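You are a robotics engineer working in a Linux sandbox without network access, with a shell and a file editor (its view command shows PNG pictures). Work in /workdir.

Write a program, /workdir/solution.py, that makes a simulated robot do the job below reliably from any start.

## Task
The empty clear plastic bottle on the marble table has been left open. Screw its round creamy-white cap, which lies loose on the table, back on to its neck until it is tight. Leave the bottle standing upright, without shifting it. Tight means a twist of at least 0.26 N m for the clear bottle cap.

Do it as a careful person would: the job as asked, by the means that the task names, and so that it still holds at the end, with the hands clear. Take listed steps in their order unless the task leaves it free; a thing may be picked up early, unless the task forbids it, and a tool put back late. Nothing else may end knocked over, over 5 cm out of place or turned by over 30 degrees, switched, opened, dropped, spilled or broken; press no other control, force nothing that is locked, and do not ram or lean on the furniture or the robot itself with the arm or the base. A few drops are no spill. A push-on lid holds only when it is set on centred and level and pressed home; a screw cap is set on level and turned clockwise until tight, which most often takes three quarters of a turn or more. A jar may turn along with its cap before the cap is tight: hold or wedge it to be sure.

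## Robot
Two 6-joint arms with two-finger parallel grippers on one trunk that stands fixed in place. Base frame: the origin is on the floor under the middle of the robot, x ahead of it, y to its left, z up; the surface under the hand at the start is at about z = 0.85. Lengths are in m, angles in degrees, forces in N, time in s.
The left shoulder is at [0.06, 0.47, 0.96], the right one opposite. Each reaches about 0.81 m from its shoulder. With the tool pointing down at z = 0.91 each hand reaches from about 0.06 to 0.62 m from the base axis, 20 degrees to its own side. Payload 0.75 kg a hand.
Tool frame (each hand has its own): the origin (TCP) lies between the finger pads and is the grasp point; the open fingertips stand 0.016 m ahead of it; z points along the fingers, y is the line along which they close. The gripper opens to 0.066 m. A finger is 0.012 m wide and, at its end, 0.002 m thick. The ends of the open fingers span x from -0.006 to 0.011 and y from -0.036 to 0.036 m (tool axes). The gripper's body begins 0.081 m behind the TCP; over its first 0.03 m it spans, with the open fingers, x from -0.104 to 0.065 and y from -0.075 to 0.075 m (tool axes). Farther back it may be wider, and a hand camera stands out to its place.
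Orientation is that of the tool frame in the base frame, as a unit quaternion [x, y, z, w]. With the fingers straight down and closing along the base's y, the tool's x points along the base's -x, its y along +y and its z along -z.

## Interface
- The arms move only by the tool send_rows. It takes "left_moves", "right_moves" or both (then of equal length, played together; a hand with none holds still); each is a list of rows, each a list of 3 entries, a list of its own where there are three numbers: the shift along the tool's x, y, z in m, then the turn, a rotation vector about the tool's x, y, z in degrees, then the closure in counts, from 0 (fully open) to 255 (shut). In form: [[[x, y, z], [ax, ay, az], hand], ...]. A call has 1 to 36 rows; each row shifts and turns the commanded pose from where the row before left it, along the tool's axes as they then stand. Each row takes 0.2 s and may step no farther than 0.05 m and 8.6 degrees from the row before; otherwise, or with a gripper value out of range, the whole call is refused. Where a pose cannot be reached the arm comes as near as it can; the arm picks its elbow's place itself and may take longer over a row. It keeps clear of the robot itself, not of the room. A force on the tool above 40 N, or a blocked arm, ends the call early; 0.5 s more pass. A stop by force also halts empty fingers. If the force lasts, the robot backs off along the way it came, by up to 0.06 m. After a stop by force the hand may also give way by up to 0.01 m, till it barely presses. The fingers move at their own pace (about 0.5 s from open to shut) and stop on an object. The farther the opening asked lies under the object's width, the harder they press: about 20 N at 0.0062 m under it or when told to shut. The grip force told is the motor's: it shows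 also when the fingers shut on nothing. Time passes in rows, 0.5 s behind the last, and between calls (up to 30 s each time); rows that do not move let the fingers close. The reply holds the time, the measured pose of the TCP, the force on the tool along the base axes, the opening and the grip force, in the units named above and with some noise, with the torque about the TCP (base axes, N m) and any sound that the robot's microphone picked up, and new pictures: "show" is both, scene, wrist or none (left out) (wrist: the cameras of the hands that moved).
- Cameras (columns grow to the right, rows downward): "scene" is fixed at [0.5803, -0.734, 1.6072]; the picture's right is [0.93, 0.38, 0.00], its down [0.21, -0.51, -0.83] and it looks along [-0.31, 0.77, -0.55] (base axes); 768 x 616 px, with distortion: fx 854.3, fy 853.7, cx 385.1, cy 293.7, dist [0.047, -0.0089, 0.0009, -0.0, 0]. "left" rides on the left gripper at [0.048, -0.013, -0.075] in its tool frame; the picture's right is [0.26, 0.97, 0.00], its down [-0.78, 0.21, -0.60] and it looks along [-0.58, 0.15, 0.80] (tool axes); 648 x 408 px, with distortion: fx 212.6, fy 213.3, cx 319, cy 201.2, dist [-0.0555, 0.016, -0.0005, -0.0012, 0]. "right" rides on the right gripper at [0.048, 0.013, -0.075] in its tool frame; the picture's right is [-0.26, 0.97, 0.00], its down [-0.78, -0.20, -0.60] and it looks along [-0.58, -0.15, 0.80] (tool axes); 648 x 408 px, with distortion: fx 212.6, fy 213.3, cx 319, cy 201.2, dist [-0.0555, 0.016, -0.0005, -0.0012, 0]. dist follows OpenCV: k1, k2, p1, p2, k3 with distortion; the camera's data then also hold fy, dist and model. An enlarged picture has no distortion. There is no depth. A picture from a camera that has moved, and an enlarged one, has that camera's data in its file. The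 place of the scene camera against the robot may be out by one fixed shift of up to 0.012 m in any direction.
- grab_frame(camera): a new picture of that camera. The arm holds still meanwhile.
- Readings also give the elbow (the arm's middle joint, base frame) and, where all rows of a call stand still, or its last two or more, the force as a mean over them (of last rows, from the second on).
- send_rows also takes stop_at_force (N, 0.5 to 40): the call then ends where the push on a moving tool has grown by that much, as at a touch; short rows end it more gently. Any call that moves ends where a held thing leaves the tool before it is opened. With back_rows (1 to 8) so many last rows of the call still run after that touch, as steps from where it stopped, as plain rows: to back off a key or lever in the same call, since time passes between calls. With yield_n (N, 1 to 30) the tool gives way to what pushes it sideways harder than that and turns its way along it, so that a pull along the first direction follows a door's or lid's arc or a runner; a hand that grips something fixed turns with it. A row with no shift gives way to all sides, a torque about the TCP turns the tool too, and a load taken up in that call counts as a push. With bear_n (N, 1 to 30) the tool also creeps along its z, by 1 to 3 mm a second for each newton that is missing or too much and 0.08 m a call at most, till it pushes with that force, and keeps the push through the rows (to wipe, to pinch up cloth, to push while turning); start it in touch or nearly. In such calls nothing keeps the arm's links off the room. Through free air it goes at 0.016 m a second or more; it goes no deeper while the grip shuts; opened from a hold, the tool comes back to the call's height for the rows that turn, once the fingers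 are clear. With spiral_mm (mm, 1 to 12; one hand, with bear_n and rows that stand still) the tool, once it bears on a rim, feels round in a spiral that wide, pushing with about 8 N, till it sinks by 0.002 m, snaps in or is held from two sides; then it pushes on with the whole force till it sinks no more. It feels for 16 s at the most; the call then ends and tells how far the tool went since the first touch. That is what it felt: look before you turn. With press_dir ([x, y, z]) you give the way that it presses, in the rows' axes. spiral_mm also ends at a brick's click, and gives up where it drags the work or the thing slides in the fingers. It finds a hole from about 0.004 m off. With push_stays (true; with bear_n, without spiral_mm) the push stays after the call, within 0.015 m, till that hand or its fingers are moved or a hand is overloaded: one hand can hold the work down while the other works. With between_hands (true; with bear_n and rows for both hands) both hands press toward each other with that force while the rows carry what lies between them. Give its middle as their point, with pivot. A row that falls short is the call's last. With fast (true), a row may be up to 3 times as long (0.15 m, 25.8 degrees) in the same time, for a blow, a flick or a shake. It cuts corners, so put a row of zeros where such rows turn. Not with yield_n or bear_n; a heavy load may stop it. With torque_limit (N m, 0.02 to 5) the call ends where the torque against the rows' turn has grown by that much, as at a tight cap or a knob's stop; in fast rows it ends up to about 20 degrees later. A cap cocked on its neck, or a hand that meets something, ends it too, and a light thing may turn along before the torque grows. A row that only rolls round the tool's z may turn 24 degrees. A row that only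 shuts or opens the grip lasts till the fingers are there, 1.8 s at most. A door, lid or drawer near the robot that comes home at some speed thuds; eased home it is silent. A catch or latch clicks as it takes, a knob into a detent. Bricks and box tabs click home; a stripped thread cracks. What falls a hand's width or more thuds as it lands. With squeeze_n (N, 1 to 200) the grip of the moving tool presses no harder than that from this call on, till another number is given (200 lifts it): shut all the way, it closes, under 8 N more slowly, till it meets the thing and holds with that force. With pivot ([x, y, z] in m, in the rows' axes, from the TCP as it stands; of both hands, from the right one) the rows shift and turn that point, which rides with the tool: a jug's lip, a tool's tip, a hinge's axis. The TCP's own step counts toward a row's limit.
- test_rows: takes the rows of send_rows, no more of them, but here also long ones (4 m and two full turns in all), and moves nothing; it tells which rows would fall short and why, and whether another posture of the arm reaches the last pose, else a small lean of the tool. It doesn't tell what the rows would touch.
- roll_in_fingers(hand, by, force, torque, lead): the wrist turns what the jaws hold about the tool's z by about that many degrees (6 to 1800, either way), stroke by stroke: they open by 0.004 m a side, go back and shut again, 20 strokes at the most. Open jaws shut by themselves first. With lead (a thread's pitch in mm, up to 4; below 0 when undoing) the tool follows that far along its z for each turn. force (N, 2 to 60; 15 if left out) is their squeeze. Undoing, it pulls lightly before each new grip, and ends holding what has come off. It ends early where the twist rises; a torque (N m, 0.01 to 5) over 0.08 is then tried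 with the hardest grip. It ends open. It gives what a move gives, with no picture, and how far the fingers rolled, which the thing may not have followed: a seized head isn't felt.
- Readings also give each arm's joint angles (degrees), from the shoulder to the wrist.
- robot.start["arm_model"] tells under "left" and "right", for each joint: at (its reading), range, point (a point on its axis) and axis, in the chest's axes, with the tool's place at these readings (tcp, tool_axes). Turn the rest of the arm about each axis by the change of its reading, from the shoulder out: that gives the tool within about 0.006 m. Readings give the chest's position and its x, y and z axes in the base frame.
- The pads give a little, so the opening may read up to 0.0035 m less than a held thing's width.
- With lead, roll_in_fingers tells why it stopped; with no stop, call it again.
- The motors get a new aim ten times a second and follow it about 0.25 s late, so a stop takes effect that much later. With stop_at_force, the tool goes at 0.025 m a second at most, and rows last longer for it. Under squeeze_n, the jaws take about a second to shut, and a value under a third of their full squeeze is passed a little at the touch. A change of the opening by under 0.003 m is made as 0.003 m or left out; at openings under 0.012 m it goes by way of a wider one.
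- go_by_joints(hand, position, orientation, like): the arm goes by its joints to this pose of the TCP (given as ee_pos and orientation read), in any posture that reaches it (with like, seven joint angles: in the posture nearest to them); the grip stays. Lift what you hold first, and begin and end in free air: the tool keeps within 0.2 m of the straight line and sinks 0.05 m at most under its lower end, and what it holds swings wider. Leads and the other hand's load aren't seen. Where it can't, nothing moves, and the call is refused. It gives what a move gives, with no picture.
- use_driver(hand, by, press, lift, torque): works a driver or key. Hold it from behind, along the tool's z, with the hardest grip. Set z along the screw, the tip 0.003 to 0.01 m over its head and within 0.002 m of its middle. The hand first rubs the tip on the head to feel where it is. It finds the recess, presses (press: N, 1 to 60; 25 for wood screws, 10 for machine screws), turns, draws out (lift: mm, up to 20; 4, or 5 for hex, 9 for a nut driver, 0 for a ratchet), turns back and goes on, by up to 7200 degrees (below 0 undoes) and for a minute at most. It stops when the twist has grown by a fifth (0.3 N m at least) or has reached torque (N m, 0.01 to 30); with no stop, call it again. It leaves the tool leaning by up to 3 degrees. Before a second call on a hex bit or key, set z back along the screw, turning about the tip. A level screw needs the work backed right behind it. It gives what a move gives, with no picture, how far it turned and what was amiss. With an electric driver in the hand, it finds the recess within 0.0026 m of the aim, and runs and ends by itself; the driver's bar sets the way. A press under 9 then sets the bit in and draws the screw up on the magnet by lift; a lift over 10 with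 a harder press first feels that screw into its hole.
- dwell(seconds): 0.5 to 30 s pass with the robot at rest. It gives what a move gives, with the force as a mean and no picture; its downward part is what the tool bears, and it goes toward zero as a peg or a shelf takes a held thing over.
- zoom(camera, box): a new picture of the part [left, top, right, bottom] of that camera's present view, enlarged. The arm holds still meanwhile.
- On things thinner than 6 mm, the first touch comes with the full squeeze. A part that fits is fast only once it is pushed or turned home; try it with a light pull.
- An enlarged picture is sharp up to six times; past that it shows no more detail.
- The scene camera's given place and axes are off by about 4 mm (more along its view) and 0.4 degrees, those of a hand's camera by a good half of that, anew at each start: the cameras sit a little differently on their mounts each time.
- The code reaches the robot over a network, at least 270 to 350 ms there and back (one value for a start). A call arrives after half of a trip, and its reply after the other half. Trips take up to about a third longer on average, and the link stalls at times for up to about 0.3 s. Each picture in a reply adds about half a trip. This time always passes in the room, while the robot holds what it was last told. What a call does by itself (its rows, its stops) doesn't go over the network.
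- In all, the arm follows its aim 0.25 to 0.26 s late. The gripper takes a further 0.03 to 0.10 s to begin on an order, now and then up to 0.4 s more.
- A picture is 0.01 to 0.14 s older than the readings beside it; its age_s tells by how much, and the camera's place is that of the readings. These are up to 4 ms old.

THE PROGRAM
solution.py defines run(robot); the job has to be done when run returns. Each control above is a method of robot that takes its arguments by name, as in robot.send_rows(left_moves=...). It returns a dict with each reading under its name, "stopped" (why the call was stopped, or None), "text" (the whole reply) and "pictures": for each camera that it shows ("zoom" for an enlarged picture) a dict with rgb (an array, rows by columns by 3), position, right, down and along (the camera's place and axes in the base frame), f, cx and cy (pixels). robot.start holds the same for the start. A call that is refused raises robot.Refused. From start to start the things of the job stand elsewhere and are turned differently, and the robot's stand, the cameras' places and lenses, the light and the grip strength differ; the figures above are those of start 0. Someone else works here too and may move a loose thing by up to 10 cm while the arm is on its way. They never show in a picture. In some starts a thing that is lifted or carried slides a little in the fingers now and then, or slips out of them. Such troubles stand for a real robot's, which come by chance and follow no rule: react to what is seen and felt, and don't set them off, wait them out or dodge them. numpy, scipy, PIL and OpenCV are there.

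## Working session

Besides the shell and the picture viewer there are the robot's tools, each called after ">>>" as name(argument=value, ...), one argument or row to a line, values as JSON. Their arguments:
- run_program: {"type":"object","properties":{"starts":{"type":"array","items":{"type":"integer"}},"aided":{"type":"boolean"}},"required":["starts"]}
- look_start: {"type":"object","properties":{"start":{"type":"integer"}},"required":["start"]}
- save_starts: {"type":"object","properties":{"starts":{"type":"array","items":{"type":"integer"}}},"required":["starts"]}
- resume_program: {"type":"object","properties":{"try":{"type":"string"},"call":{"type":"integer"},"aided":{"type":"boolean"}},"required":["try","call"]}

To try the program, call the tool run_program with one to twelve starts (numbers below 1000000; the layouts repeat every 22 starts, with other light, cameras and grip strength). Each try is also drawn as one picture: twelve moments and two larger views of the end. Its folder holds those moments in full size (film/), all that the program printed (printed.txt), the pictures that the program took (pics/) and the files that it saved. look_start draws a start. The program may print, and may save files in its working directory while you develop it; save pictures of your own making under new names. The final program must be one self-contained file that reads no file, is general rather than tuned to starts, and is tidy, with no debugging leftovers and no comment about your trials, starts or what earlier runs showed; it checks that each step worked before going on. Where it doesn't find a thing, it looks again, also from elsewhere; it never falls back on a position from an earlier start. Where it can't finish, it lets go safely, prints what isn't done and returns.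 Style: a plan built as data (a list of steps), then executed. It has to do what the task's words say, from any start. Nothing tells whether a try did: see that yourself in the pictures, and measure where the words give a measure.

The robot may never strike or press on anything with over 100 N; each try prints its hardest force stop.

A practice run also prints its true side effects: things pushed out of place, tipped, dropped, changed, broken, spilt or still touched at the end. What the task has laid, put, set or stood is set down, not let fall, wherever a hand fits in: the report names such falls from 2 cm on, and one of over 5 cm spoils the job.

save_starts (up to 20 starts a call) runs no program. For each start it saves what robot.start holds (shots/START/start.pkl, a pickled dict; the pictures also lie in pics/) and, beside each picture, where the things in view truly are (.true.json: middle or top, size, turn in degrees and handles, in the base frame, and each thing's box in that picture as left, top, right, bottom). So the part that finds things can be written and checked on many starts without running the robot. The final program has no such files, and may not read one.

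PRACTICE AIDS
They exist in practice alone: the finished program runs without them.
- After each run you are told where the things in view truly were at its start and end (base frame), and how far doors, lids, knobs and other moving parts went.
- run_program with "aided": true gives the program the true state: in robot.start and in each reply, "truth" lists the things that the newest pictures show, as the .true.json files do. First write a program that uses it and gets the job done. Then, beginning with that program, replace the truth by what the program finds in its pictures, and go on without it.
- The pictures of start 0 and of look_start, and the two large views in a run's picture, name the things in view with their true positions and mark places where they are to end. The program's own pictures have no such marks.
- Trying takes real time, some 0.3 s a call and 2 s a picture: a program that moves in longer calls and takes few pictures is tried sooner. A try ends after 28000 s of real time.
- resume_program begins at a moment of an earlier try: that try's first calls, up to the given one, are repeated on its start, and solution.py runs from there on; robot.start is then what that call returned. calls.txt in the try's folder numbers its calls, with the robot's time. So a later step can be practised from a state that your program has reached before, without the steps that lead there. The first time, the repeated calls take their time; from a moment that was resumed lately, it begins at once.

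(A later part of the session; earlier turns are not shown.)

```bash
cd /workdir && ls runs/056_start6; cat dev/lg; dev/lg 056_start6 | sed -n '/set the cap on/,$p' | cut -c1-220 | head -70; grep -n "" runs/056_start6/calls.txt | sed -n 220,232p | cut -c1-400
```

```text
calls.txt
film
film.png
fits.pkl
k0.pkl
k1.pkl
k10.pkl
k11.pkl
k12.pkl
k13.pkl
k2.pkl
k3.pkl
k4.pkl
k5.pkl
k6.pkl
k7.pkl
k8.pkl
k9.pkl
log.pkl
log.txt
pics
printed.txt
solution.py
#!/bin/bash
cd /workdir; d=runs/$1; [ -d $d ] || d=$(ls -d runs/${1}* | tail -1); echo $d; cat $d/log.txt | sed 's/  */ /g; s/, {}//g'
[197] == set the cap on the neck 267.1
[199] fit cap left 0.69 [0.4587 0.0832 0.9939] [ 0.6 -0.5] [ 0.8 3.1 -1.1]
[199] carried [ 0.0034 -0.0002 0.0088] [-13.4163 -0.2102]
[201] fit bottle view 0.39 [0.4537 0.0938 0.8478] [-0.3 0.5] [ 0.4 4.3 -2.2]
[202] settle left [1.4 1.5 1. ] [ 0.1 -0.1 -0.3]
[203] settle left [ 0.4 -0.7 -0.1] [ 0. -0.1 0. ]
[204] settle left [-1. -0.7 1.5] [ 0.1 -0.6 0.3]
[205] settle left [ 0.2 -0.8 1.7] [ 0.1 -0.2 0. ]
[206] settle left [0.1 0.5 0.8] [-0.1 0.3 0. ]
[208] fit cap left 0.64 [0.4524 0.0952 0.9645] [-0.8 -1. ] [ 1.3 3. -1.5]
[208] carried [ 0.0036 -0.0001 0.0089] [-13.8563 -1.4174]
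[210] fit bottle neck 0.39 [0.4524 0.0967 0.8475] [ 0.7 -1.1] [ 0.1 4.6 -2.5]
[210] T miss [-1.4 0.4 5. ] piv -14 tle[0.453, 0.091, 0.906] y-44.0 t0 cap[0.451, 0.092, 0.974] y-72.0 t2
[211] settle left [1.7 0.1 6.9] [ 0.2 0.6 -0.2]
[212] settle left [-0.1 0.9 0.8] [-0.4 0.2 0.1]
[213] settle left [-0.5 -1. 0.2] [ 0.3 0.2 -0.2]
[214] settle left [-0.2 -0.3 0.3] [0.1 0.2 0. ]
[216] fit cap left 0.65 [0.4538 0.0951 0.964 ] [-0.4 -0.1] [ 0.7 3.1 -1. ]
[216] carried [ 0.0035 -0.0002 0.0086] [-13.411 -0.2734]
[218] fit bottle neck 0.39 [0.4525 0.0969 0.8475] [ 0.6 -1.1] [ 0.1 4.8 -2.5]
[218] T miss [0.2 0.2 4.6] piv -13 tle[0.453, 0.091, 0.906] y-44.0 t0 cap[0.453, 0.091, 0.973] y-72.0 t2
[219] down
[221] fit cap left 0.67 [0.4534 0.0936 0.9537] [-1.5 -1.1] [ 1.2 3.4 -1.3]
[221] carried [0.0035 0.0002 0.0092] [-12.952 -1.9366]
[223] fit bottle neck 0.35 [0.4533 0.0953 0.8477] [ 0.3 -0.3] [ 0.6 4. -2.3]
[223] T miss [-0.7 -1.4 -5.9] piv -13 tle[0.453, 0.091, 0.906] y-44.0 t0 cap[0.452, 0.09, 0.963] y-72.0 t2
[224] # send_rows stopped in row 3 (right hand): the force on the tool passed its limit at 40 N (the readings are from after the stop); the commanded pose is now the measured one []
[226] fit cap left 0.66 [0.454 0.0944 0.951 ] [ 0.3 -2.1] [ 1. 3.1 -1.1]
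[226] carried [ 0.0035 -0.0001 0.009 ] [-14.9881 -1.425 ]
[228] fit bottle neck 0.29 [0.4544 0.0959 0.8473] [-0.3 -0.8] [ 1. 4.1 -2.7]
[228] T miss [ 0.2 -0.3 -8.4] piv -15 tle[0.453, 0.091, 0.906] y-45.0 t0 cap[0.453, 0.091, 0.96] y-72.0 t0
[228] T released tle[0.453, 0.091, 0.906] y-45.0 t0 cap[0.453, 0.091, 0.96] y-72.0 t0
[228] KEEP k9
[228] == screw the cap tight 293.8
[230] stroke 10 -64.1254168731176 -114.1254168731176
[233] fit cap left 0.67 [0.4541 0.0939 0.9513] [-2.2 -1.5] [ 0.7 2.7 -0.7]
[234] settle left [ 0.5 -0.5 1.2] [-0. -0.1 0.3]
[235] settle left [-0.8 -0.7 0.6] [ 0.1 -0.5 -0.2]
[236] settle left [-0.7 -0.1 0.5] [-0.1 -0.3 -0.2]
[236] T before regrip tle[0.453, 0.091, 0.906] y-47.0 t0 cap[0.453, 0.091, 0.96] y-73.0 t0
[238] T turned 23 torque 0.07 twist 0.00 holder -0.03 w0.0437 tle[0.452, 0.091, 0.906] y-47.0 t0 cap[0.452, 0.091, 0.96] y-97.0 t0
[239] T turned 47 torque 0.13 twist 0.03 holder 0.03 w0.043 tle[0.453, 0.091, 0.906] y-47.0 t0 cap[0.453, 0.091, 0.96] y-120.0 t0
[242] T holder open [0.4521 0.0899 0.9479] 0.066 tle[0.453, 0.091, 0.906] y-47.0 t0 cap[0.453, 0.091, 0.96] y-120.0 t0
[243] settle right [-0. -0.9 0.1] [-0.2 -0.1 -0.1]
[243] T before grip tle[0.453, 0.091, 0.906] y-47.0 t0 cap[0.453, 0.091, 0.96] y-120.0 t0
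[244] T light grip 0.057 tle[0.453, 0.091, 0.906] y-47.0 t0 cap[0.453, 0.091, 0.96] y-120.0 t0
[246] T pressed 0.0517 [0.4504 0.0862 0.9361] [-2.2 -2.5 2.9] tle[0.454, 0.091, 0.906] y-47.0 t0 cap[0.454, 0.091, 0.96] y-120.0 t0
[249] fit cap left 0.67 [0.4548 0.0943 0.9511] [-1.4 -1. ] [ 0.6 3.2 -0.9]
[250] settle left [ 0. 1. -0.7] [-0.3 -0.2 -0. ]
[251] settle left [ 1.1 0.6 -0.9] [-0.2 0.1 -0.1]
[252] settle left [-1.5 0.2 -2.2] [-0.1 -0.6 -0.1]
[253] settle left [-0.1 -0.1 2.6] [0.3 0.3 0.2]
[254] settle left [1.3 0.8 4.8] [ 0.1 0.5 -0.1]
[255] settle left [ 0.3 -0.6 2. ] [ 0.3 -0. 0.1]
[256] settle left [-2.5 2.2 -5.6] [-0.5 -0.3 0.2]
[257] settle left [ 1. -1. 2.1] [ 0. 0. -0.2]
[258] T before regrip tle[0.454, 0.091, 0.906] y-47.0 t0 cap[0.454, 0.091, 0.96] y-120.0 t0
[260] T turned 71 torque 0.12 twist 0.00 holder -0.04 w0.0511 tle[0.454, 0.091, 0.906] y-47.0 t0 cap[0.454, 0.091, 0.959] y-143.0 t0
[261] T turned 95 torque 0.01 twist -0.08 holder 0.04 w0.0506 tle[0.455, 0.091, 0.906] y-48.0 t0 cap[0.455, 0.09, 0.959] y-167.0 t0
[266] fit cap left 0.68 [0.4554 0.0939 0.9511] [ 0.2 -1. ] [0.4 2.7 0.1]
[267] settle left [-0.1 0.3 1.1] [-0.1 -0.2 0.4]
[267] T before regrip tle[0.455, 0.091, 0.906] y-48.0 t0 cap[0.455, 0.091, 0.959] y-166.0 t0
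[269] T turned 119 torque 0.14 twist 0.02 holder 0.03 w0.0501 tle[0.454, 0.091, 0.906] y-48.0 t1 cap[0.453, 0.091, 0.959] y170.0 t1
[270] T turned 143 torque 0.17 twist 0.05 holder -0.02 w0.0495 tle[0.455, 0.091, 0.906] y-48.0 t0 cap[0.455, 0.09, 0.959] y147.0 t0
[275] fit cap left 0.69 [0.4557 0.0936 0.9505] [-0. -1.1] [ 0.7 3.4 -0.5]
[276] settle left [-0.9 0.8 1. ] [ 0.1 -0. -0.1]
[277] settle left [0.4 0.1 1.3] [ 0.3 0.3 -0.1]
[277] T before regrip tle[0.455, 0.09, 0.906] y-48.0 t0 cap[0.455, 0.09, 0.959] y147.0 t0
[279] T turned 166 torque 0.20 twist 0.07 holder 0.01 w0.0488 tle[0.455, 0.09, 0.906] y-48.0 t0 cap[0.455, 0.09, 0.958] y123.0 t1
[280] T turned 190 torque 0.11 twist -0.01 holder 0.0 w0.0481 tle[0.456, 0.09, 0.906] y-48.0 t0 cap[0.456, 0.09, 0.958] y99.0 t0
220:220 291.1 s zoom
221:221 291.7 s grab_frame
222:222 292.2 s zoom
223:223 293.8 s send_rows
224:224 294.2 s grab_frame
225:225 294.8 s zoom
226:226 295.5 s grab_frame
227:227 296.0 s zoom
228:228 297.9 s send_rows
229:229 299.4 s send_rows
230:230 301.1 s send_rows
231:231 301.4 s grab_frame
232:232 302.0 s zoom
```

```bash
cd /workdir && cat src/hook.py; cat src/x1.py src/x5.py; cat dev/an27.py
```

```text
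import pickle as _pk, time as _time
np.set_printoptions(precision=4, suppress=True, linewidth=220)
class _Dbg:
    def __init__(s): s.f=open('log.txt','w'); s.log=[]; s.T={}; s.link=None; s.fits=[]; s.base=0
    def __call__(s,*a): print(f'[{s.base+len(s.log)-1}]',*a,file=s.f,flush=True)
    def rec(s,name,kw,r):
        for o in r.get('truth',[]) or []:
            if 'clear' in o['name']: s.T[o['name']]=o
        keep={k:v for k,v in r.items() if k not in('truth',)}
        s.log.append(dict(name=name,kw=kw,reply=keep,truth=dict(s.T),state={k:v for k,v in s.link.readings.items() if k not in('text','truth','arm_model','pictures')}))
        ex=[l for l in r['text'].split('\n') if not l.startswith(('left_','right_','chest','time')) and 'joints allow' not in l and 'f, cx' not in l and l!='taken' and 'stopped in' not in l and 'stops so far' not in l]
        if ex or r['stopped']: s('  #',name,r['stopped'],ex)
    def tr(s):
        return ' '.join(f"{k[-3:]}{o['centre']} y{o['yaw']} t{o['tilt']}" for k,o in sorted(s.T.items()))
    def truth(s,msg): s('T',msg,s.tr())
    def fit(s,p,thing,fit,tag):
        o=s.T.get('clear bottle' if thing.name=='bottle' else 'clear bottle cap'); e=''
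        if o: e=((fit.at(0.056 if thing.name=='bottle' else 0.008)-o['centre'])*1000).round(1)
        s('fit',thing.name,tag,round(fit.score,2),fit.foot,np.degrees(fit.axis[:2]).round(1),e)
        F=facing(fit.foot,fit.axis,p.eye); s.fits.append((len(s.log)-1,f'{thing.name} {fit.score:.2f}',p.pixel(fit.foot+thing.edges(F@(p.eye-fit.foot))[:,:3]@F),dict(eye=p.eye,axes=p.axes,foot=fit.foot,axis=fit.axis)))
    def fingers(s,ps,a,A,w,sc,p,R):
        s('fingers',round(sc,2),(R.T@(a-p)*1000).round(1),turn_vector(R.T@A).round(1))
        for q in ps:
            i=[k for k,e in enumerate(s.log) if any(d is q.data for d in (e['reply'].get('pictures') or {}).values())][0]
            s.fits.append((i,f'fingers {sc:.2f}',q.pixel(a+finger_edges(A.T@(q.eye-a),w)[:,:3]@A.T),dict(eye=q.eye,axes=q.axes,p=a,R=A,w=w)))
    def save(s):
        for e in s.log:
            for d in (e['reply'].get('pictures') or {}).values():
                if 'rgb' in d: d['jpg']=cv2.imencode('.jpg',d.pop('rgb'),[cv2.IMWRITE_JPEG_QUALITY,97])[1]
        _pk.dump(s.log,open('log.pkl','wb')); _pk.dump(s.fits,open('fits.pkl','wb'))
    def keep(s,job,name):
        d=dict(job={k:v for k,v in job.__dict__.items() if k not in('link','arms','scene','worker','holder','table')},bare=job.table.bare,worker=job.worker.side,T=s.T,call=s.base+len(s.log)-1,readings={k:v for k,v in job.link.readings.items() if k!='pictures'},
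               arms=[({k:v for k,v in a.__dict__.items() if k not in('link','camera')},a.camera.shift) for a in job.arms])
        d['job']={k:(('Fit',v.foot,v.axis) if isinstance(v,Fit) else v) for k,v in d['job'].items()}
        _pk.dump(d,open(name+'.pkl','wb')); s('KEEP',name)
    def restore(s,robot,path=None):
        if path is None:
            import glob
            def miss(p):
                r=_pk.load(open(p,'rb'))['readings']; return sum(np.abs(np.array(r[k])-robot.start[k]).sum() for k in('left_joint angles','right_joint angles','time_s'))
            path=min([p for p in glob.glob('/workdir/runs/*/k*.pkl') if p.split('/')[3]>'032'],key=miss); print(path,miss(path))
        d=_pk.load(open(path,'rb')); job=Job(robot); s.base=d['call']; s.T={**d['T'],**s.T}; job.link.readings={**d['readings'],**job.link.readings}
        job.__dict__.update({k:(Fit(*v[1:]) if isinstance(v,tuple) and v and isinstance(v[0],str) else v) for k,v in d['job'].items()})
        for a,(x,sh) in zip(job.arms,d['arms']): a.__dict__.update(x); a.camera.shift=sh
        job.table.bare=d['bare']
        job.worker,job.holder=job.arms if d['worker']=='left' else job.arms[::-1]
        return job
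DBG=_Dbg()
_init,_call=Link.__init__,Link.call
def _i(s,robot): _init(s,robot); DBG.link=s; DBG.rec('start',{},{**robot.start,'pictures':{}})
def _c(s,control,**kw): r=_call(s,control,**kw); DBG.rec(control,kw,r); return r
Link.__init__,Link.call=_i,_c
_run=run
def run(robot):
    try: _run(robot)
    finally: DBG.save()
_run=run
TARGETS={(0.412,-0.172):(0.415,-0.226),(0.354,-0.072):(0.425,-0.102),(0.372,0.06):(0.4497,0.0899),(0.402,-0.127):(0.4528,-0.0762),
         (0.425,-0.131):(0.4376,-0.071),(0.357,0.051):(0.42,0.0825),(0.395,0.004):(0.42,0.0),(0.365,0.073):(0.4286,0.1302)}
def run(robot):
    job=Job(robot)
    try:
        b0=[o for o in robot.start['truth'] if o['name']=='clear bottle'][0]['centre'][:2]
        to=np.r_[TARGETS[min(TARGETS,key=lambda k:length(np.array(k)-b0))],TABLE]
        for k in range(4):
            try:
                job.clear_view(); job.find_things(); job.work_with(job.nearer_arm((to+job.bottle)/2)); job.survey_bottle(); job.measure_neck(); break
            except Failed as e: DBG('prelude',e)
        arm=job.worker; b=job.bottle.copy(); to=to+b-np.r_[DBG.T['clear bottle']['centre'][:2],TABLE]
        far=max((b,to),key=lambda p:length(p-arm.shoulder)); A=arm.pointing_at(far+.13*UP)[1]
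        p=b+0.10*UP; arm.slide(p+.03*UP,A); arm.go(p,A,step=.01,across=.002); arm.grip(SHUT,15)
        arm.slide(p+.025*UP,A); p=to+0.10*UP; arm.slide(p+.025*UP,A,step=.015); arm.go(p+.004*UP,A,step=.005,across=.002); arm.press(2); arm.grip(OPEN); arm.slide(*arm.nearest(p+.05*UP,A))
        job.clear_view(); DBG.truth('prepared')
        robot.start={**job.link.readings}
        _run(robot)
    finally: DBG.save()
import pickle,sys,numpy as np
from scipy.spatial.transform import Rotation as R
np.set_printoptions(precision=4,suppress=True,linewidth=230)
L=pickle.load(open(f'/workdir/runs/{sys.argv[1]}/log.pkl','rb')); side=sys.argv[2]; oth='left' if side=='right' else 'right'
for i in range(int(sys.argv[3]),int(sys.argv[4])):
    e=L[i]; s=e['state']
    if e['name']!='send_rows': continue
    kw={k:v for k,v in e['kw'].items() if not k.endswith('moves')}
    rows=e['kw'].get(side+'_moves',[])
    sh=np.sum([r[0] for r in rows],0)*1000 if rows else 0; tu=np.sum([r[1] for r in rows],0) if rows else 0
    A=R.from_quat(s[side+'_orientation']).as_matrix(); p=np.array(s[side+'_ee_pos'])
    print(i,len(rows),np.round(sh,1),np.round(tu,1),list(kw),'G',(p+A@[0,0,.012]).round(4),'ax',np.degrees(A[:2,2]).round(1),'F',s[side+'_contact_force'],'T',s[side+'_wrist_torque'],'w',s[side+'_width'],'| F',s[oth+'_contact_force'],s[oth+'_wrist_torque'][2])
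```

```bash
cd /workdir && dev/lg 056_start16 | grep -n -E "#|==|FAILED|stroke|turned" | cut -c1-330 | tail -50; cat runs/056_start6/printed.txt | tail -5
```

```text
60:[69] == look the bottle over 85.8
67:[76] == measure the neck 97.2
74:[82] == line up the holding hand 111.1
94:[111] == pick up the cap 163.6
115:[134] == carry the cap to the bottle 194.2
122:[141] == hold the bottle 201.6
136:[154] == set the cap on the neck 224.3
163:[182] # send_rows None ['the left tool went since the first touch: [0.0001, -0.0002, -0.0004]']
170:[186] == screw the cap tight 267.1
171:[188] stroke 32 -55.98881032631249 -105.98881032631249
175:[194] T turned 24 torque -0.04 twist -0.04 holder 0.03 w0.0557 tle[0.411, -0.041, 0.906] y113.0 t0 cap[0.411, -0.043, 0.962] y-71.0 t2
176:[195] T turned 46 torque 0.44 twist 0.24 holder -0.01 w0.0555 tle[0.412, -0.043, 0.906] y113.0 t1 cap[0.412, -0.043, 0.96] y-94.0 t1
177:[196] T turned 50 torque 0.50 twist 0.30 holder -0.07 w0.0555 tle[0.412, -0.043, 0.906] y113.0 t0 cap[0.412, -0.044, 0.96] y-98.0 t1
186:[209] T turned 74 torque 0.05 twist 0.00 holder 0.05 w0.0554 tle[0.413, -0.044, 0.906] y113.0 t1 cap[0.413, -0.044, 0.959] y-121.0 t1
187:[210] T turned 97 torque 0.36 twist 0.16 holder 0.02 w0.0554 tle[0.414, -0.045, 0.906] y113.0 t0 cap[0.413, -0.045, 0.959] y-144.0 t1
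188:[211] T turned 101 torque 0.39 twist 0.19 holder 0.01 w0.0554 tle[0.414, -0.045, 0.906] y113.0 t0 cap[0.414, -0.045, 0.959] y-148.0 t0
189:[212] # send_rows None ['left hand out of reach, approached as far as the arm can: row 1 (row 1: the arm is stretched; short by 0.0 m and 3.0 degrees)']
200:[226] T turned 124 torque 0.15 twist 0.00 holder 0.09 w0.0554 tle[0.413, -0.044, 0.906] y113.0 t0 cap[0.413, -0.044, 0.959] y-171.0 t0
201:[227] T turned 148 torque 0.39 twist 0.19 holder 0.05 w0.0552 tle[0.415, -0.045, 0.906] y113.0 t1 cap[0.414, -0.046, 0.959] y166.0 t1
202:[228] T turned 152 torque 0.42 twist 0.22 holder -0.01 w0.0552 tle[0.415, -0.046, 0.906] y113.0 t1 cap[0.415, -0.046, 0.959] y162.0 t1
212:[242] T turned 176 torque 0.10 twist -0.04 holder 0.1 w0.055 tle[0.413, -0.044, 0.906] y113.0 t0 cap[0.413, -0.044, 0.958] y139.0 t0
213:[243] T turned 199 torque 0.41 twist 0.21 holder -0.05 w0.055 tle[0.415, -0.045, 0.906] y113.0 t1 cap[0.414, -0.045, 0.958] y116.0 t1
222:[256] T turned 223 torque 0.02 twist -0.12 holder 0.07 w0.055 tle[0.413, -0.043, 0.906] y113.0 t0 cap[0.413, -0.043, 0.958] y93.0 t0
223:[257] T turned 226 torque 0.19 twist 0.04 holder 0.05 w0.055 tle[0.413, -0.044, 0.906] y113.0 t0 cap[0.413, -0.044, 0.958] y89.0 t0
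224:[258] T turned 230 torque 0.18 twist 0.03 holder 0.03 w0.055 tle[0.414, -0.044, 0.906] y113.0 t0 cap[0.414, -0.044, 0.958] y85.0 t0
225:[259] T turned 234 torque 0.22 twist 0.08 holder 0.05 w0.055 tle[0.414, -0.044, 0.906] y113.0 t0 cap[0.414, -0.044, 0.958] y82.0 t0
226:[260] T turned 238 torque 0.25 twist 0.11 holder 0.06 w0.055 tle[0.414, -0.045, 0.906] y113.0 t0 cap[0.414, -0.045, 0.958] y78.0 t0
227:[261] T turned 242 torque 0.37 twist 0.22 holder 0.01 w0.055 tle[0.414, -0.045, 0.906] y113.0 t0 cap[0.414, -0.045, 0.958] y74.0 t0
228:[262] T turned 246 torque 0.31 twist 0.16 holder -0.03 w0.055 tle[0.414, -0.045, 0.906] y113.0 t0 cap[0.414, -0.045, 0.958] y70.0 t0
229:[263] # send_rows None ["left hand out of reach, approached as far as the arm can: row 1 (row 1: the arm can't take that pose from this posture; short by 0.0 m and 3.0 degrees)"]
239:[276] T turned 250 torque 0.01 twist -0.13 holder 0.05 w0.0549 tle[0.413, -0.044, 0.906] y113.0 t0 cap[0.413, -0.044, 0.958] y67.0 t0
240:[277] T turned 254 torque 0.01 twist -0.13 holder -0.08 w0.0549 tle[0.413, -0.043, 0.906] y114.0 t0 cap[0.413, -0.043, 0.958] y62.0 t0
241:[278] T turned 257 torque 0.12 twist -0.02 holder -0.01 w0.0549 tle[0.413, -0.043, 0.906] y114.0 t0 cap[0.413, -0.043, 0.958] y59.0 t0
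242:[279] T turned 261 torque 0.08 twist -0.07 holder 0.02 w0.0549 tle[0.413, -0.043, 0.906] y114.0 t0 cap[0.413, -0.043, 0.957] y55.0 t0
243:[280] T turned 265 torque 0.17 twist 0.02 holder 0.08 w0.0549 tle[0.413, -0.043, 0.906] y114.0 t0 cap[0.413, -0.043, 0.957] y51.0 t0
244:[281] T turned 269 torque 0.18 twist 0.04 holder 0.05 w0.0549 tle[0.413, -0.044, 0.906] y113.0 t0 cap[0.413, -0.044, 0.957] y47.0 t0
245:[282] T turned 273 torque 0.32 twist 0.17 holder 0.0 w0.0549 tle[0.413, -0.044, 0.906] y113.0 t0 cap[0.413, -0.044, 0.957] y44.0 t0
246:[283] T turned 277 torque 0.39 twist 0.25 holder -0.05 w0.0549 tle[0.413, -0.044, 0.906] y113.0 t0 cap[0.413, -0.044, 0.957] y40.0 t0
247:[284] T turned 281 torque 0.41 twist 0.26 holder -0.13 w0.0549 tle[0.414, -0.044, 0.906] y113.0 t0 cap[0.414, -0.044, 0.957] y36.0 t0
248:[285] T turned 285 torque 0.46 twist 0.32 holder -0.19 w0.0549 tle[0.414, -0.044, 0.906] y113.0 t0 cap[0.414, -0.045, 0.957] y32.0 t0
249:[286] T turned 289 torque 0.48 twist 0.33 holder -0.23 w0.0549 tle[0.414, -0.045, 0.906] y113.0 t0 cap[0.414, -0.045, 0.957] y28.0 t0
250:[287] T turned 292 torque 0.51 twist 0.37 holder -0.33 w0.0549 tle[0.415, -0.045, 0.906] y113.0 t0 cap[0.415, -0.045, 0.957] y24.0 t0
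251:[288] T turned 296 torque 0.66 twist 0.51 holder -0.35 w0.0549 tle[0.415, -0.045, 0.906] y113.0 t0 cap[0.415, -0.045, 0.957] y20.0 t0
252:[289] # send_rows None ['left hand out of reach, approached as far as the arm can: row 1 (row 1: the arm is stretched; short by 0.0 m and 3.0 degrees)']
263:[304] T turned 300 torque 0.19 twist 0.05 holder -0.15 w0.0547 tle[0.411, -0.042, 0.906] y114.0 t0 cap[0.412, -0.042, 0.957] y18.0 t0
264:[305] T turned 302 torque 0.55 twist 0.40 holder -0.52 w0.0547 tle[0.412, -0.042, 0.906] y113.0 t0 cap[0.412, -0.042, 0.957] y15.0 t0
265:[306] T turned 306 torque 0.65 twist 0.50 holder -0.61 w0.0544 tle[0.413, -0.041, 0.906] y109.0 t0 cap[0.413, -0.041, 0.957] y12.0 t0
267:[308] == let go 444.4
275:[315] == check the result 456.1
278:[317] == withdraw the hands 456.1
The cap is tight on the upright bottle.
```

```bash
cd /workdir && dev/mk x1
```

```text
1626 solution.py
```

>>> run_program(
  starts=[111,116,117,118,119,120],
  aided=true,
)

```text
start 111: the program ran to its end; ended at 239 s after 178 calls; force stops 0; side effects: none; picture: runs/057_start111/film.png
truly, at the start (base frame, m): clear bottle middle [0.268, -0.018, 0.906], turned -8.0 degrees; clear bottle cap middle [0.47, -0.04, 0.858], turned -90.0 degrees; scale tare button middle [0.544, 0.015, 0.869], slid to -0.0 (shut 0.0, open 0.002); steel plate middle [0.583, -0.253, 0.864], turned -90.0 degrees; steel plate middle [0.583, -0.252, 0.86], turned -90.0 degrees; clean paper cup middle [0.55, 0.25, 0.892], turned -80.0 degrees; mint-stained paper cup middle [0.545, -0.416, 0.892], turned -90.0 degrees; scale middle [0.63, 0.07, 0.859], turned -90.0 degrees; clean paper cup middle [0.54, 0.345, 0.892], turned -125.0 degrees; purple-stained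 paper cup middle [0.643, -0.383, 0.892], turned -90.0 degrees
truly, at the end (base frame, m): clear bottle middle [0.263, -0.024, 0.906], turned -8.0 degrees; clear bottle cap middle [0.263, -0.024, 0.957], turned 11.0 degrees; clean paper cup middle [0.54, 0.345, 0.892], turned -125.0 degrees; clean paper cup middle [0.55, 0.25, 0.892], turned -80.0 degrees; short stirring stick middle [0.55, -0.419, 0.896], turned -3.0 degrees; mint-stained paper cup middle [0.545, -0.416, 0.892], turned -90.0 degrees; clean paper cup middle [0.55, 0.44, 0.892], turned -40.0 degrees; steel plate middle [0.583, -0.253, 0.864], turned -90.0 degrees; steel plate middle [0.583, -0.252, 0.86], turned -90.0 degrees
truly, parts that move: scale tare button slides from 0 (shut) to 2 (open) mm: -0 at the start, -0 to -0 on the way, -0 at the end
The cap is tight on the upright bottle.

start 116: the program ran to its end; ended at 258 s after 195 calls; force stops 0; side effects: none; picture: runs/057_start116/film.png
truly, at the start (base frame, m): clear bottle middle [0.372, 0.06, 0.906], turned -43.0 degrees; clean paper cup middle [0.6, 0.3, 0.892], turned -80.0 degrees; clear bottle cap middle [0.52, 0.01, 0.858], turned -90.0 degrees; clean paper cup middle [0.59, 0.395, 0.892], turned -125.0 degrees; scale tare button middle [0.594, 0.065, 0.869], slid to -0.0 (shut 0.0, open 0.002); scale middle [0.68, 0.12, 0.859], turned -90.0 degrees; steel plate middle [0.633, -0.203, 0.864], turned -90.0 degrees; steel plate middle [0.633, -0.202, 0.86], turned -90.0 degrees; clean stirring stick middle [0.725, 0.32, 0.855], turned -88.0 degrees
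truly, at the end (base frame, m): clear bottle middle [0.402, 0.108, 0.906], turned -43.0 degrees; clear bottle cap middle [0.402, 0.108, 0.957], turned 0.0 degrees; mint-stained paper cup middle [0.594, -0.366, 0.892], turned -90.0 degrees; clean paper cup middle [0.6, 0.3, 0.892], turned -80.0 degrees; clean paper cup middle [0.59, 0.395, 0.892], turned -125.0 degrees
truly, parts that move: scale tare button slides from 0 (shut) to 2 (open) mm: -0 at the start, -0 to -0 on the way, -0 at the end
Could not look the bottle over: the bottle is not where it was.
The cap is tight on the upright bottle.

start 117: the program ran to its end; ended at 281 s after 197 calls; force stops 0; side effects: none; picture: runs/057_start117/film.png
truly, at the start (base frame, m): clear bottle middle [0.313, -0.14, 0.906], turned -13.0 degrees; clear bottle cap middle [0.52, -0.04, 0.858], turned -90.0 degrees; scale tare button middle [0.594, 0.015, 0.869], slid to -0.0 (shut 0.0, open 0.002); clean paper cup middle [0.6, 0.25, 0.892], turned -80.0 degrees; scale middle [0.68, 0.07, 0.859], turned -90.0 degrees; short stirring stick middle [0.6, -0.419, 0.896], turned -3.0 degrees
truly, at the end (base frame, m): clear bottle middle [0.316, -0.142, 0.906], turned -16.0 degrees; clear bottle cap middle [0.316, -0.142, 0.957], turned 11.0 degrees; clean paper cup middle [0.59, 0.345, 0.892], turned -125.0 degrees; clean paper cup middle [0.6, 0.25, 0.892], turned -80.0 degrees; short stirring stick middle [0.6, -0.419, 0.896], turned -3.0 degrees; mint-stained paper cup middle [0.594, -0.416, 0.892], turned -90.0 degrees; clean paper cup middle [0.6, 0.44, 0.892], turned -40.0 degrees
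truly, parts that move: scale tare button slides from 0 (shut) to 2 (open) mm: -0 at the start, -0 to -0 on the way, -0 at the end
The cap is tight on the upright bottle.

start 118: the program ran to its end; ended at 293 s after 234 calls; force stops 0; side effects: none; picture: runs/057_start118/film.png
truly, at the start (base frame, m): clear bottle middle [0.251, -0.014, 0.906], turned -170.0 degrees; clear bottle cap middle [0.47, 0.01, 0.858], turned -90.0 degrees; scale tare button middle [0.544, 0.065, 0.869], slid to -0.0 (shut 0.0, open 0.002); clean paper cup middle [0.55, 0.3, 0.892], turned -80.0 degrees; steel plate middle [0.583, -0.203, 0.864], turned -90.0 degrees; steel plate middle [0.583, -0.202, 0.86], turned -90.0 degrees; scale middle [0.63, 0.12, 0.859], turned -90.0 degrees; short stirring stick middle [0.55, -0.369, 0.896], turned -3.0 degrees; mint-stained paper cup middle [0.545, -0.366, 0.892], turned -90.0 degrees
truly, at the end (base frame, m): clear bottle middle [0.308, -0.075, 0.906], turned -170.0 degrees; clear bottle cap middle [0.308, -0.075, 0.957], turned 25.0 degrees; clean paper cup middle [0.55, 0.3, 0.892], turned -80.0 degrees; clean paper cup middle [0.54, 0.395, 0.892], turned -125.0 degrees; short stirring stick middle [0.55, -0.369, 0.896], turned -3.0 degrees; mint-stained paper cup middle [0.545, -0.366, 0.892], turned -90.0 degrees; clean paper cup middle [0.55, 0.49, 0.892], turned -40.0 degrees; scale tare button middle [0.544, 0.065, 0.869], slid to -0.0 (shut 0.0, open 0.002); steel plate middle [0.583, -0.203, 0.864], turned -90.0 degrees
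truly, parts that move: scale tare button slides from 0 (shut) to 2 (open) mm: -0 at the start, -0 to -0 on the way, -0 at the end
Could not measure the neck: the bottle is not where it was.
The cap is tight on the upright bottle.

start 119: the program ran to its end; ended at 288 s after 198 calls; force stops 0; side effects: none; picture: runs/057_start119/film.png
truly, at the start (base frame, m): clear bottle middle [0.281, -0.053, 0.906], turned 28.0 degrees; clear bottle cap middle [0.47, 0.06, 0.858], turned -90.0 degrees; short stirring stick middle [0.55, -0.319, 0.896], turned -3.0 degrees; mint-stained paper cup middle [0.545, -0.316, 0.892], turned -90.0 degrees; steel plate middle [0.583, -0.153, 0.864], turned -90.0 degrees; steel plate middle [0.583, -0.152, 0.86], turned -90.0 degrees; scale tare button middle [0.544, 0.115, 0.869], slid to -0.0 (shut 0.0, open 0.002); purple-stained paper cup middle [0.643, -0.283, 0.892], turned -90.0 degrees; orange-stained paper cup middle [0.637, -0.356, 0.892], turned -90.0 degrees; scale middle [0.63, 0.17, 0.859], turned -90.0 degrees; clean paper cup middle [0.55, 0.35, 0.892], turned -80.0 degrees; marbled stirring stick middle [0.691, -0.324, 0.906], turned 157.0 degrees
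truly, at the end (base frame, m): clear bottle middle [0.288, -0.052, 0.906], turned 29.0 degrees; clear bottle cap middle [0.288, -0.052, 0.957], turned -2.0 degrees; clean paper cup middle [0.55, 0.35, 0.892], turned -80.0 degrees; mint-stained paper cup middle [0.545, -0.316, 0.892], turned -90.0 degrees; clean paper cup middle [0.54, 0.445, 0.892], turned -125.0 degrees; scale tare button middle [0.544, 0.115, 0.869], slid to -0.0 (shut 0.0, open 0.002)
truly, parts that move: scale tare button slides from 0 (shut) to 2 (open) mm: -0 at the start, -0 to -0 on the way, -0 at the end
The cap is tight on the upright bottle.

start 120: the program ran to its end; ended at 370 s after 289 calls; force stops 0; side effects: none; picture: runs/057_start120/film.png
truly, at the start (base frame, m): clear bottle middle [0.357, 0.051, 0.906], turned 88.0 degrees; clear bottle cap middle [0.47, 0.01, 0.858], turned -90.0 degrees; scale tare button middle [0.544, 0.065, 0.869], slid to -0.0 (shut 0.0, open 0.002); clean paper cup middle [0.55, 0.3, 0.892], turned -80.0 degrees; clean paper cup middle [0.54, 0.395, 0.892], turned -125.0 degrees; steel plate middle [0.583, -0.203, 0.864], turned -90.0 degrees; steel plate middle [0.583, -0.202, 0.86], turned -90.0 degrees; scale middle [0.63, 0.12, 0.859], turned -90.0 degrees; mint-stained paper cup middle [0.544, -0.366, 0.892], turned -90.0 degrees; clean paper cup middle [0.55, 0.49, 0.892], turned -40.0 degrees
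truly, at the end (base frame, m): clear bottle middle [0.386, -0.004, 0.906], turned 85.0 degrees; clear bottle cap middle [0.386, -0.004, 0.957], turned 21.0 degrees; short stirring stick middle [0.55, -0.369, 0.896], turned -3.0 degrees; mint-stained paper cup middle [0.544, -0.366, 0.892], turned -90.0 degrees; clean paper cup middle [0.55, 0.3, 0.892], turned -80.0 degrees; clean paper cup middle [0.54, 0.395, 0.892], turned -125.0 degrees; steel plate middle [0.583, -0.203, 0.864], turned -90.0 degrees; steel plate middle [0.583, -0.202, 0.86], turned -90.0 degrees
truly, parts that move: scale tare button slides from 0 (shut) to 2 (open) mm: -0 at the start, -0 to -0 on the way, -0 at the end
Could not look the bottle over: the bottle is not where it was.
The cap is tight on the upright bottle.
```

```bash
cd /workdir && python dev/sm.py 057; for s in 111 116 117 118 119 120; do echo == $s; dev/lg 057_start$s | grep -E "turned|pressed" | tail -5 | cut -c1-170; done
```

```text
057_start111 F0.4 F0.47 g9,9 ^0.18 ov1.002 w54 P52 (2.7,2) (0.1,5) v (1.1,-4) (0.9,-10) rel t0 p-6 lean0 sh8 open sh8 w0.0517 turned 268 tw [0.39, 0.37, 0.49] true 266 z0.957 t0 sh8
057_start116 !! the bottle is not where it was| F0.67 F0.72 g21,21 ^0.18 ov1.005 w53 P52 (1.4,6) (0.3,4) v (0.4,-7) (0.9,-7) rel t1 p-25 lean0 sh3 open sh3 w0.0515 turned 268 tw [0.35, 0.43, 0.50] true 264 z0.957 t0 sh3
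057_start117 F0.38 F0.51 g18,18 ^0.18 ov1.0 w52 P51 (0.4,3) v (0.8,-2) @ (1.2,-10) rel t1 p-21 lean0 sh4 open sh4 w0.049 turned 268 tw [0.43, 0.34, 0.43] true 266 z0.957 t0 sh4
057_start118 !! the bottle is not where it was| F0.51 F0.57 g18,18 ^0.18 ov1.007 w51 P50 (0.9,4) v (4.1,1) (4.3,-2) (1.6,4) (0.4,4) v (1.4,-6) (0.2,-9) rel t0 p-29 lean0 sh5 open sh5 w0.0496 turned 264 tw [0.35, 0.45, 0.49] true 263 z0.957 t0 sh5
057_start119 F0.45 F0.47 g27,27 ^0.18 ov1.005 w59 P59 (2.9,5) (0.6,3) v (0.4,-6) (0.8,-10) rel t0 p-30 lean0 sh7 open sh7 w0.0582 turned 284 tw [0.39, 0.45, 0.48] true 282 z0.957 t0 sh7
057_start120 !! the bottle is not where it was| F0.61 F0.6 g54,27 ^0.18 ov1.008 w54 P54 (2.2,7) (1.0,3) v (1.2,-6) (0.2,-8) rel t1 p-28 lean16 sh8 open sh5 w0.0528 turned 303 tw [0.30, 0.32, 0.58] true 300 z0.957 t0 sh5
== 111
[152] T turned 254 torque 0.33 twist 0.24 holder -0.3 w0.0518 tle[0.265, -0.025, 0.906] y-8.0 t0 cap[0.265, -0.025, 0.957] y23.0 t0
[153] T turned 258 torque 0.45 twist 0.35 holder -0.35 w0.0518 tle[0.265, -0.024, 0.906] y-8.0 t0 cap[0.265, -0.025, 0.957] y19.0 t1
[154] T turned 262 torque 0.49 twist 0.39 holder -0.47 w0.0518 tle[0.265, -0.024, 0.906] y-8.0 t0 cap[0.265, -0.025, 0.957] y15.0 t0
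[162] T turned 264 torque 0.47 twist 0.37 holder -0.43 w0.0517 tle[0.265, -0.025, 0.906] y-8.0 t0 cap[0.265, -0.025, 0.957] y14.0 t0
[163] T turned 268 torque 0.59 twist 0.49 holder -0.42 w0.0517 tle[0.265, -0.025, 0.906] y-8.0 t0 cap[0.265, -0.025, 0.957] y10.0 t0
== 116
[169] T turned 255 torque 0.34 twist 0.25 holder -0.24 w0.0518 tle[0.401, 0.108, 0.906] y-43.0 t1 cap[0.401, 0.109, 0.957] y13.0 t1
[170] T turned 258 torque 0.39 twist 0.30 holder -0.21 w0.0518 tle[0.401, 0.108, 0.906] y-43.0 t0 cap[0.401, 0.109, 0.957] y9.0 t1
[171] T turned 262 torque 0.44 twist 0.35 holder -0.39 w0.0518 tle[0.401, 0.108, 0.906] y-43.0 t0 cap[0.401, 0.109, 0.957] y5.0 t0
[172] T turned 266 torque 0.52 twist 0.43 holder -0.34 w0.0515 tle[0.401, 0.108, 0.906] y-43.0 t0 cap[0.401, 0.108, 0.957] y1.0 t1
[181] T turned 268 torque 0.59 twist 0.50 holder -0.44 w0.0515 tle[0.402, 0.108, 0.906] y-43.0 t0 cap[0.402, 0.108, 0.957] y0.0 t0
== 117
[169] T turned 255 torque 0.39 twist 0.29 holder -0.22 w0.0496 tle[0.317, -0.142, 0.906] y-14.0 t0 cap[0.317, -0.142, 0.957] y24.0 t0
[170] T turned 259 torque 0.43 twist 0.33 holder -0.24 w0.0496 tle[0.317, -0.142, 0.906] y-14.0 t0 cap[0.317, -0.142, 0.957] y20.0 t1
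[171] T turned 262 torque 0.53 twist 0.43 holder -0.4 w0.0494 tle[0.317, -0.142, 0.906] y-14.0 t0 cap[0.317, -0.142, 0.957] y17.0 t0
[182] T turned 264 torque 0.44 twist 0.34 holder -0.37 w0.0491 tle[0.316, -0.142, 0.906] y-15.0 t0 cap[0.316, -0.142, 0.957] y15.0 t0
[183] T turned 268 torque 0.53 twist 0.43 holder -0.3 w0.049 tle[0.316, -0.142, 0.906] y-15.0 t0 cap[0.316, -0.142, 0.957] y11.0 t0
== 118
[207] T turned 251 torque 0.23 twist 0.16 holder -0.2 w0.0496 tle[0.308, -0.075, 0.906] y-170.0 t0 cap[0.308, -0.075, 0.957] y37.0 t0
[208] T turned 255 torque 0.34 twist 0.27 holder -0.29 w0.0496 tle[0.308, -0.075, 0.906] y-170.0 t0 cap[0.308, -0.075, 0.957] y34.0 t1
[209] T turned 259 torque 0.42 twist 0.35 holder -0.35 w0.0496 tle[0.308, -0.075, 0.906] y-170.0 t0 cap[0.308, -0.075, 0.957] y30.0 t0
[210] T turned 263 torque 0.51 twist 0.45 holder -0.46 w0.0496 tle[0.308, -0.075, 0.906] y-170.0 t0 cap[0.308, -0.075, 0.957] y26.0 t1
[220] T turned 264 torque 0.56 twist 0.49 holder -0.34 w0.0496 tle[0.308, -0.075, 0.906] y-170.0 t0 cap[0.308, -0.075, 0.957] y25.0 t0
== 119
[171] T turned 271 torque 0.39 twist 0.31 holder -0.24 w0.0582 tle[0.289, -0.052, 0.906] y29.0 t0 cap[0.289, -0.052, 0.957] y10.0 t0
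[172] T turned 274 torque 0.42 twist 0.34 holder -0.43 w0.0582 tle[0.289, -0.052, 0.906] y29.0 t0 cap[0.289, -0.051, 0.957] y7.0 t0
[173] T turned 278 torque 0.47 twist 0.39 holder -0.33 w0.0582 tle[0.289, -0.051, 0.906] y29.0 t0 cap[0.289, -0.051, 0.957] y3.0 t0
[183] T turned 280 torque 0.54 twist 0.45 holder -0.47 w0.0582 tle[0.288, -0.052, 0.906] y29.0 t0 cap[0.288, -0.052, 0.957] y2.0 t0
[184] T turned 284 torque 0.56 twist 0.48 holder -0.41 w0.0582 tle[0.288, -0.052, 0.906] y29.0 t0 cap[0.288, -0.052, 0.957] y-2.0 t0
== 120
[270] T turned 288 torque 0.40 twist 0.23 holder -0.24 w0.0528 tle[0.389, -0.004, 0.906] y86.0 t0 cap[0.389, -0.004, 0.957] y34.0 t0
[271] T turned 292 torque 0.45 twist 0.28 holder -0.38 w0.0528 tle[0.389, -0.005, 0.906] y86.0 t0 cap[0.389, -0.005, 0.957] y31.0 t0
[272] T turned 296 torque 0.46 twist 0.30 holder -0.39 w0.0528 tle[0.389, -0.005, 0.906] y86.0 t0 cap[0.39, -0.005, 0.957] y27.0 t0
[273] T turned 300 torque 0.49 twist 0.32 holder -0.47 w0.0528 tle[0.389, -0.005, 0.906] y86.0 t0 cap[0.389, -0.005, 0.957] y23.0 t0
[274] T turned 303 torque 0.74 twist 0.58 holder -0.61 w0.0528 tle[0.39, -0.005, 0.906] y86.0 t0 cap[0.39, -0.005, 0.957] y22.0 t0
```

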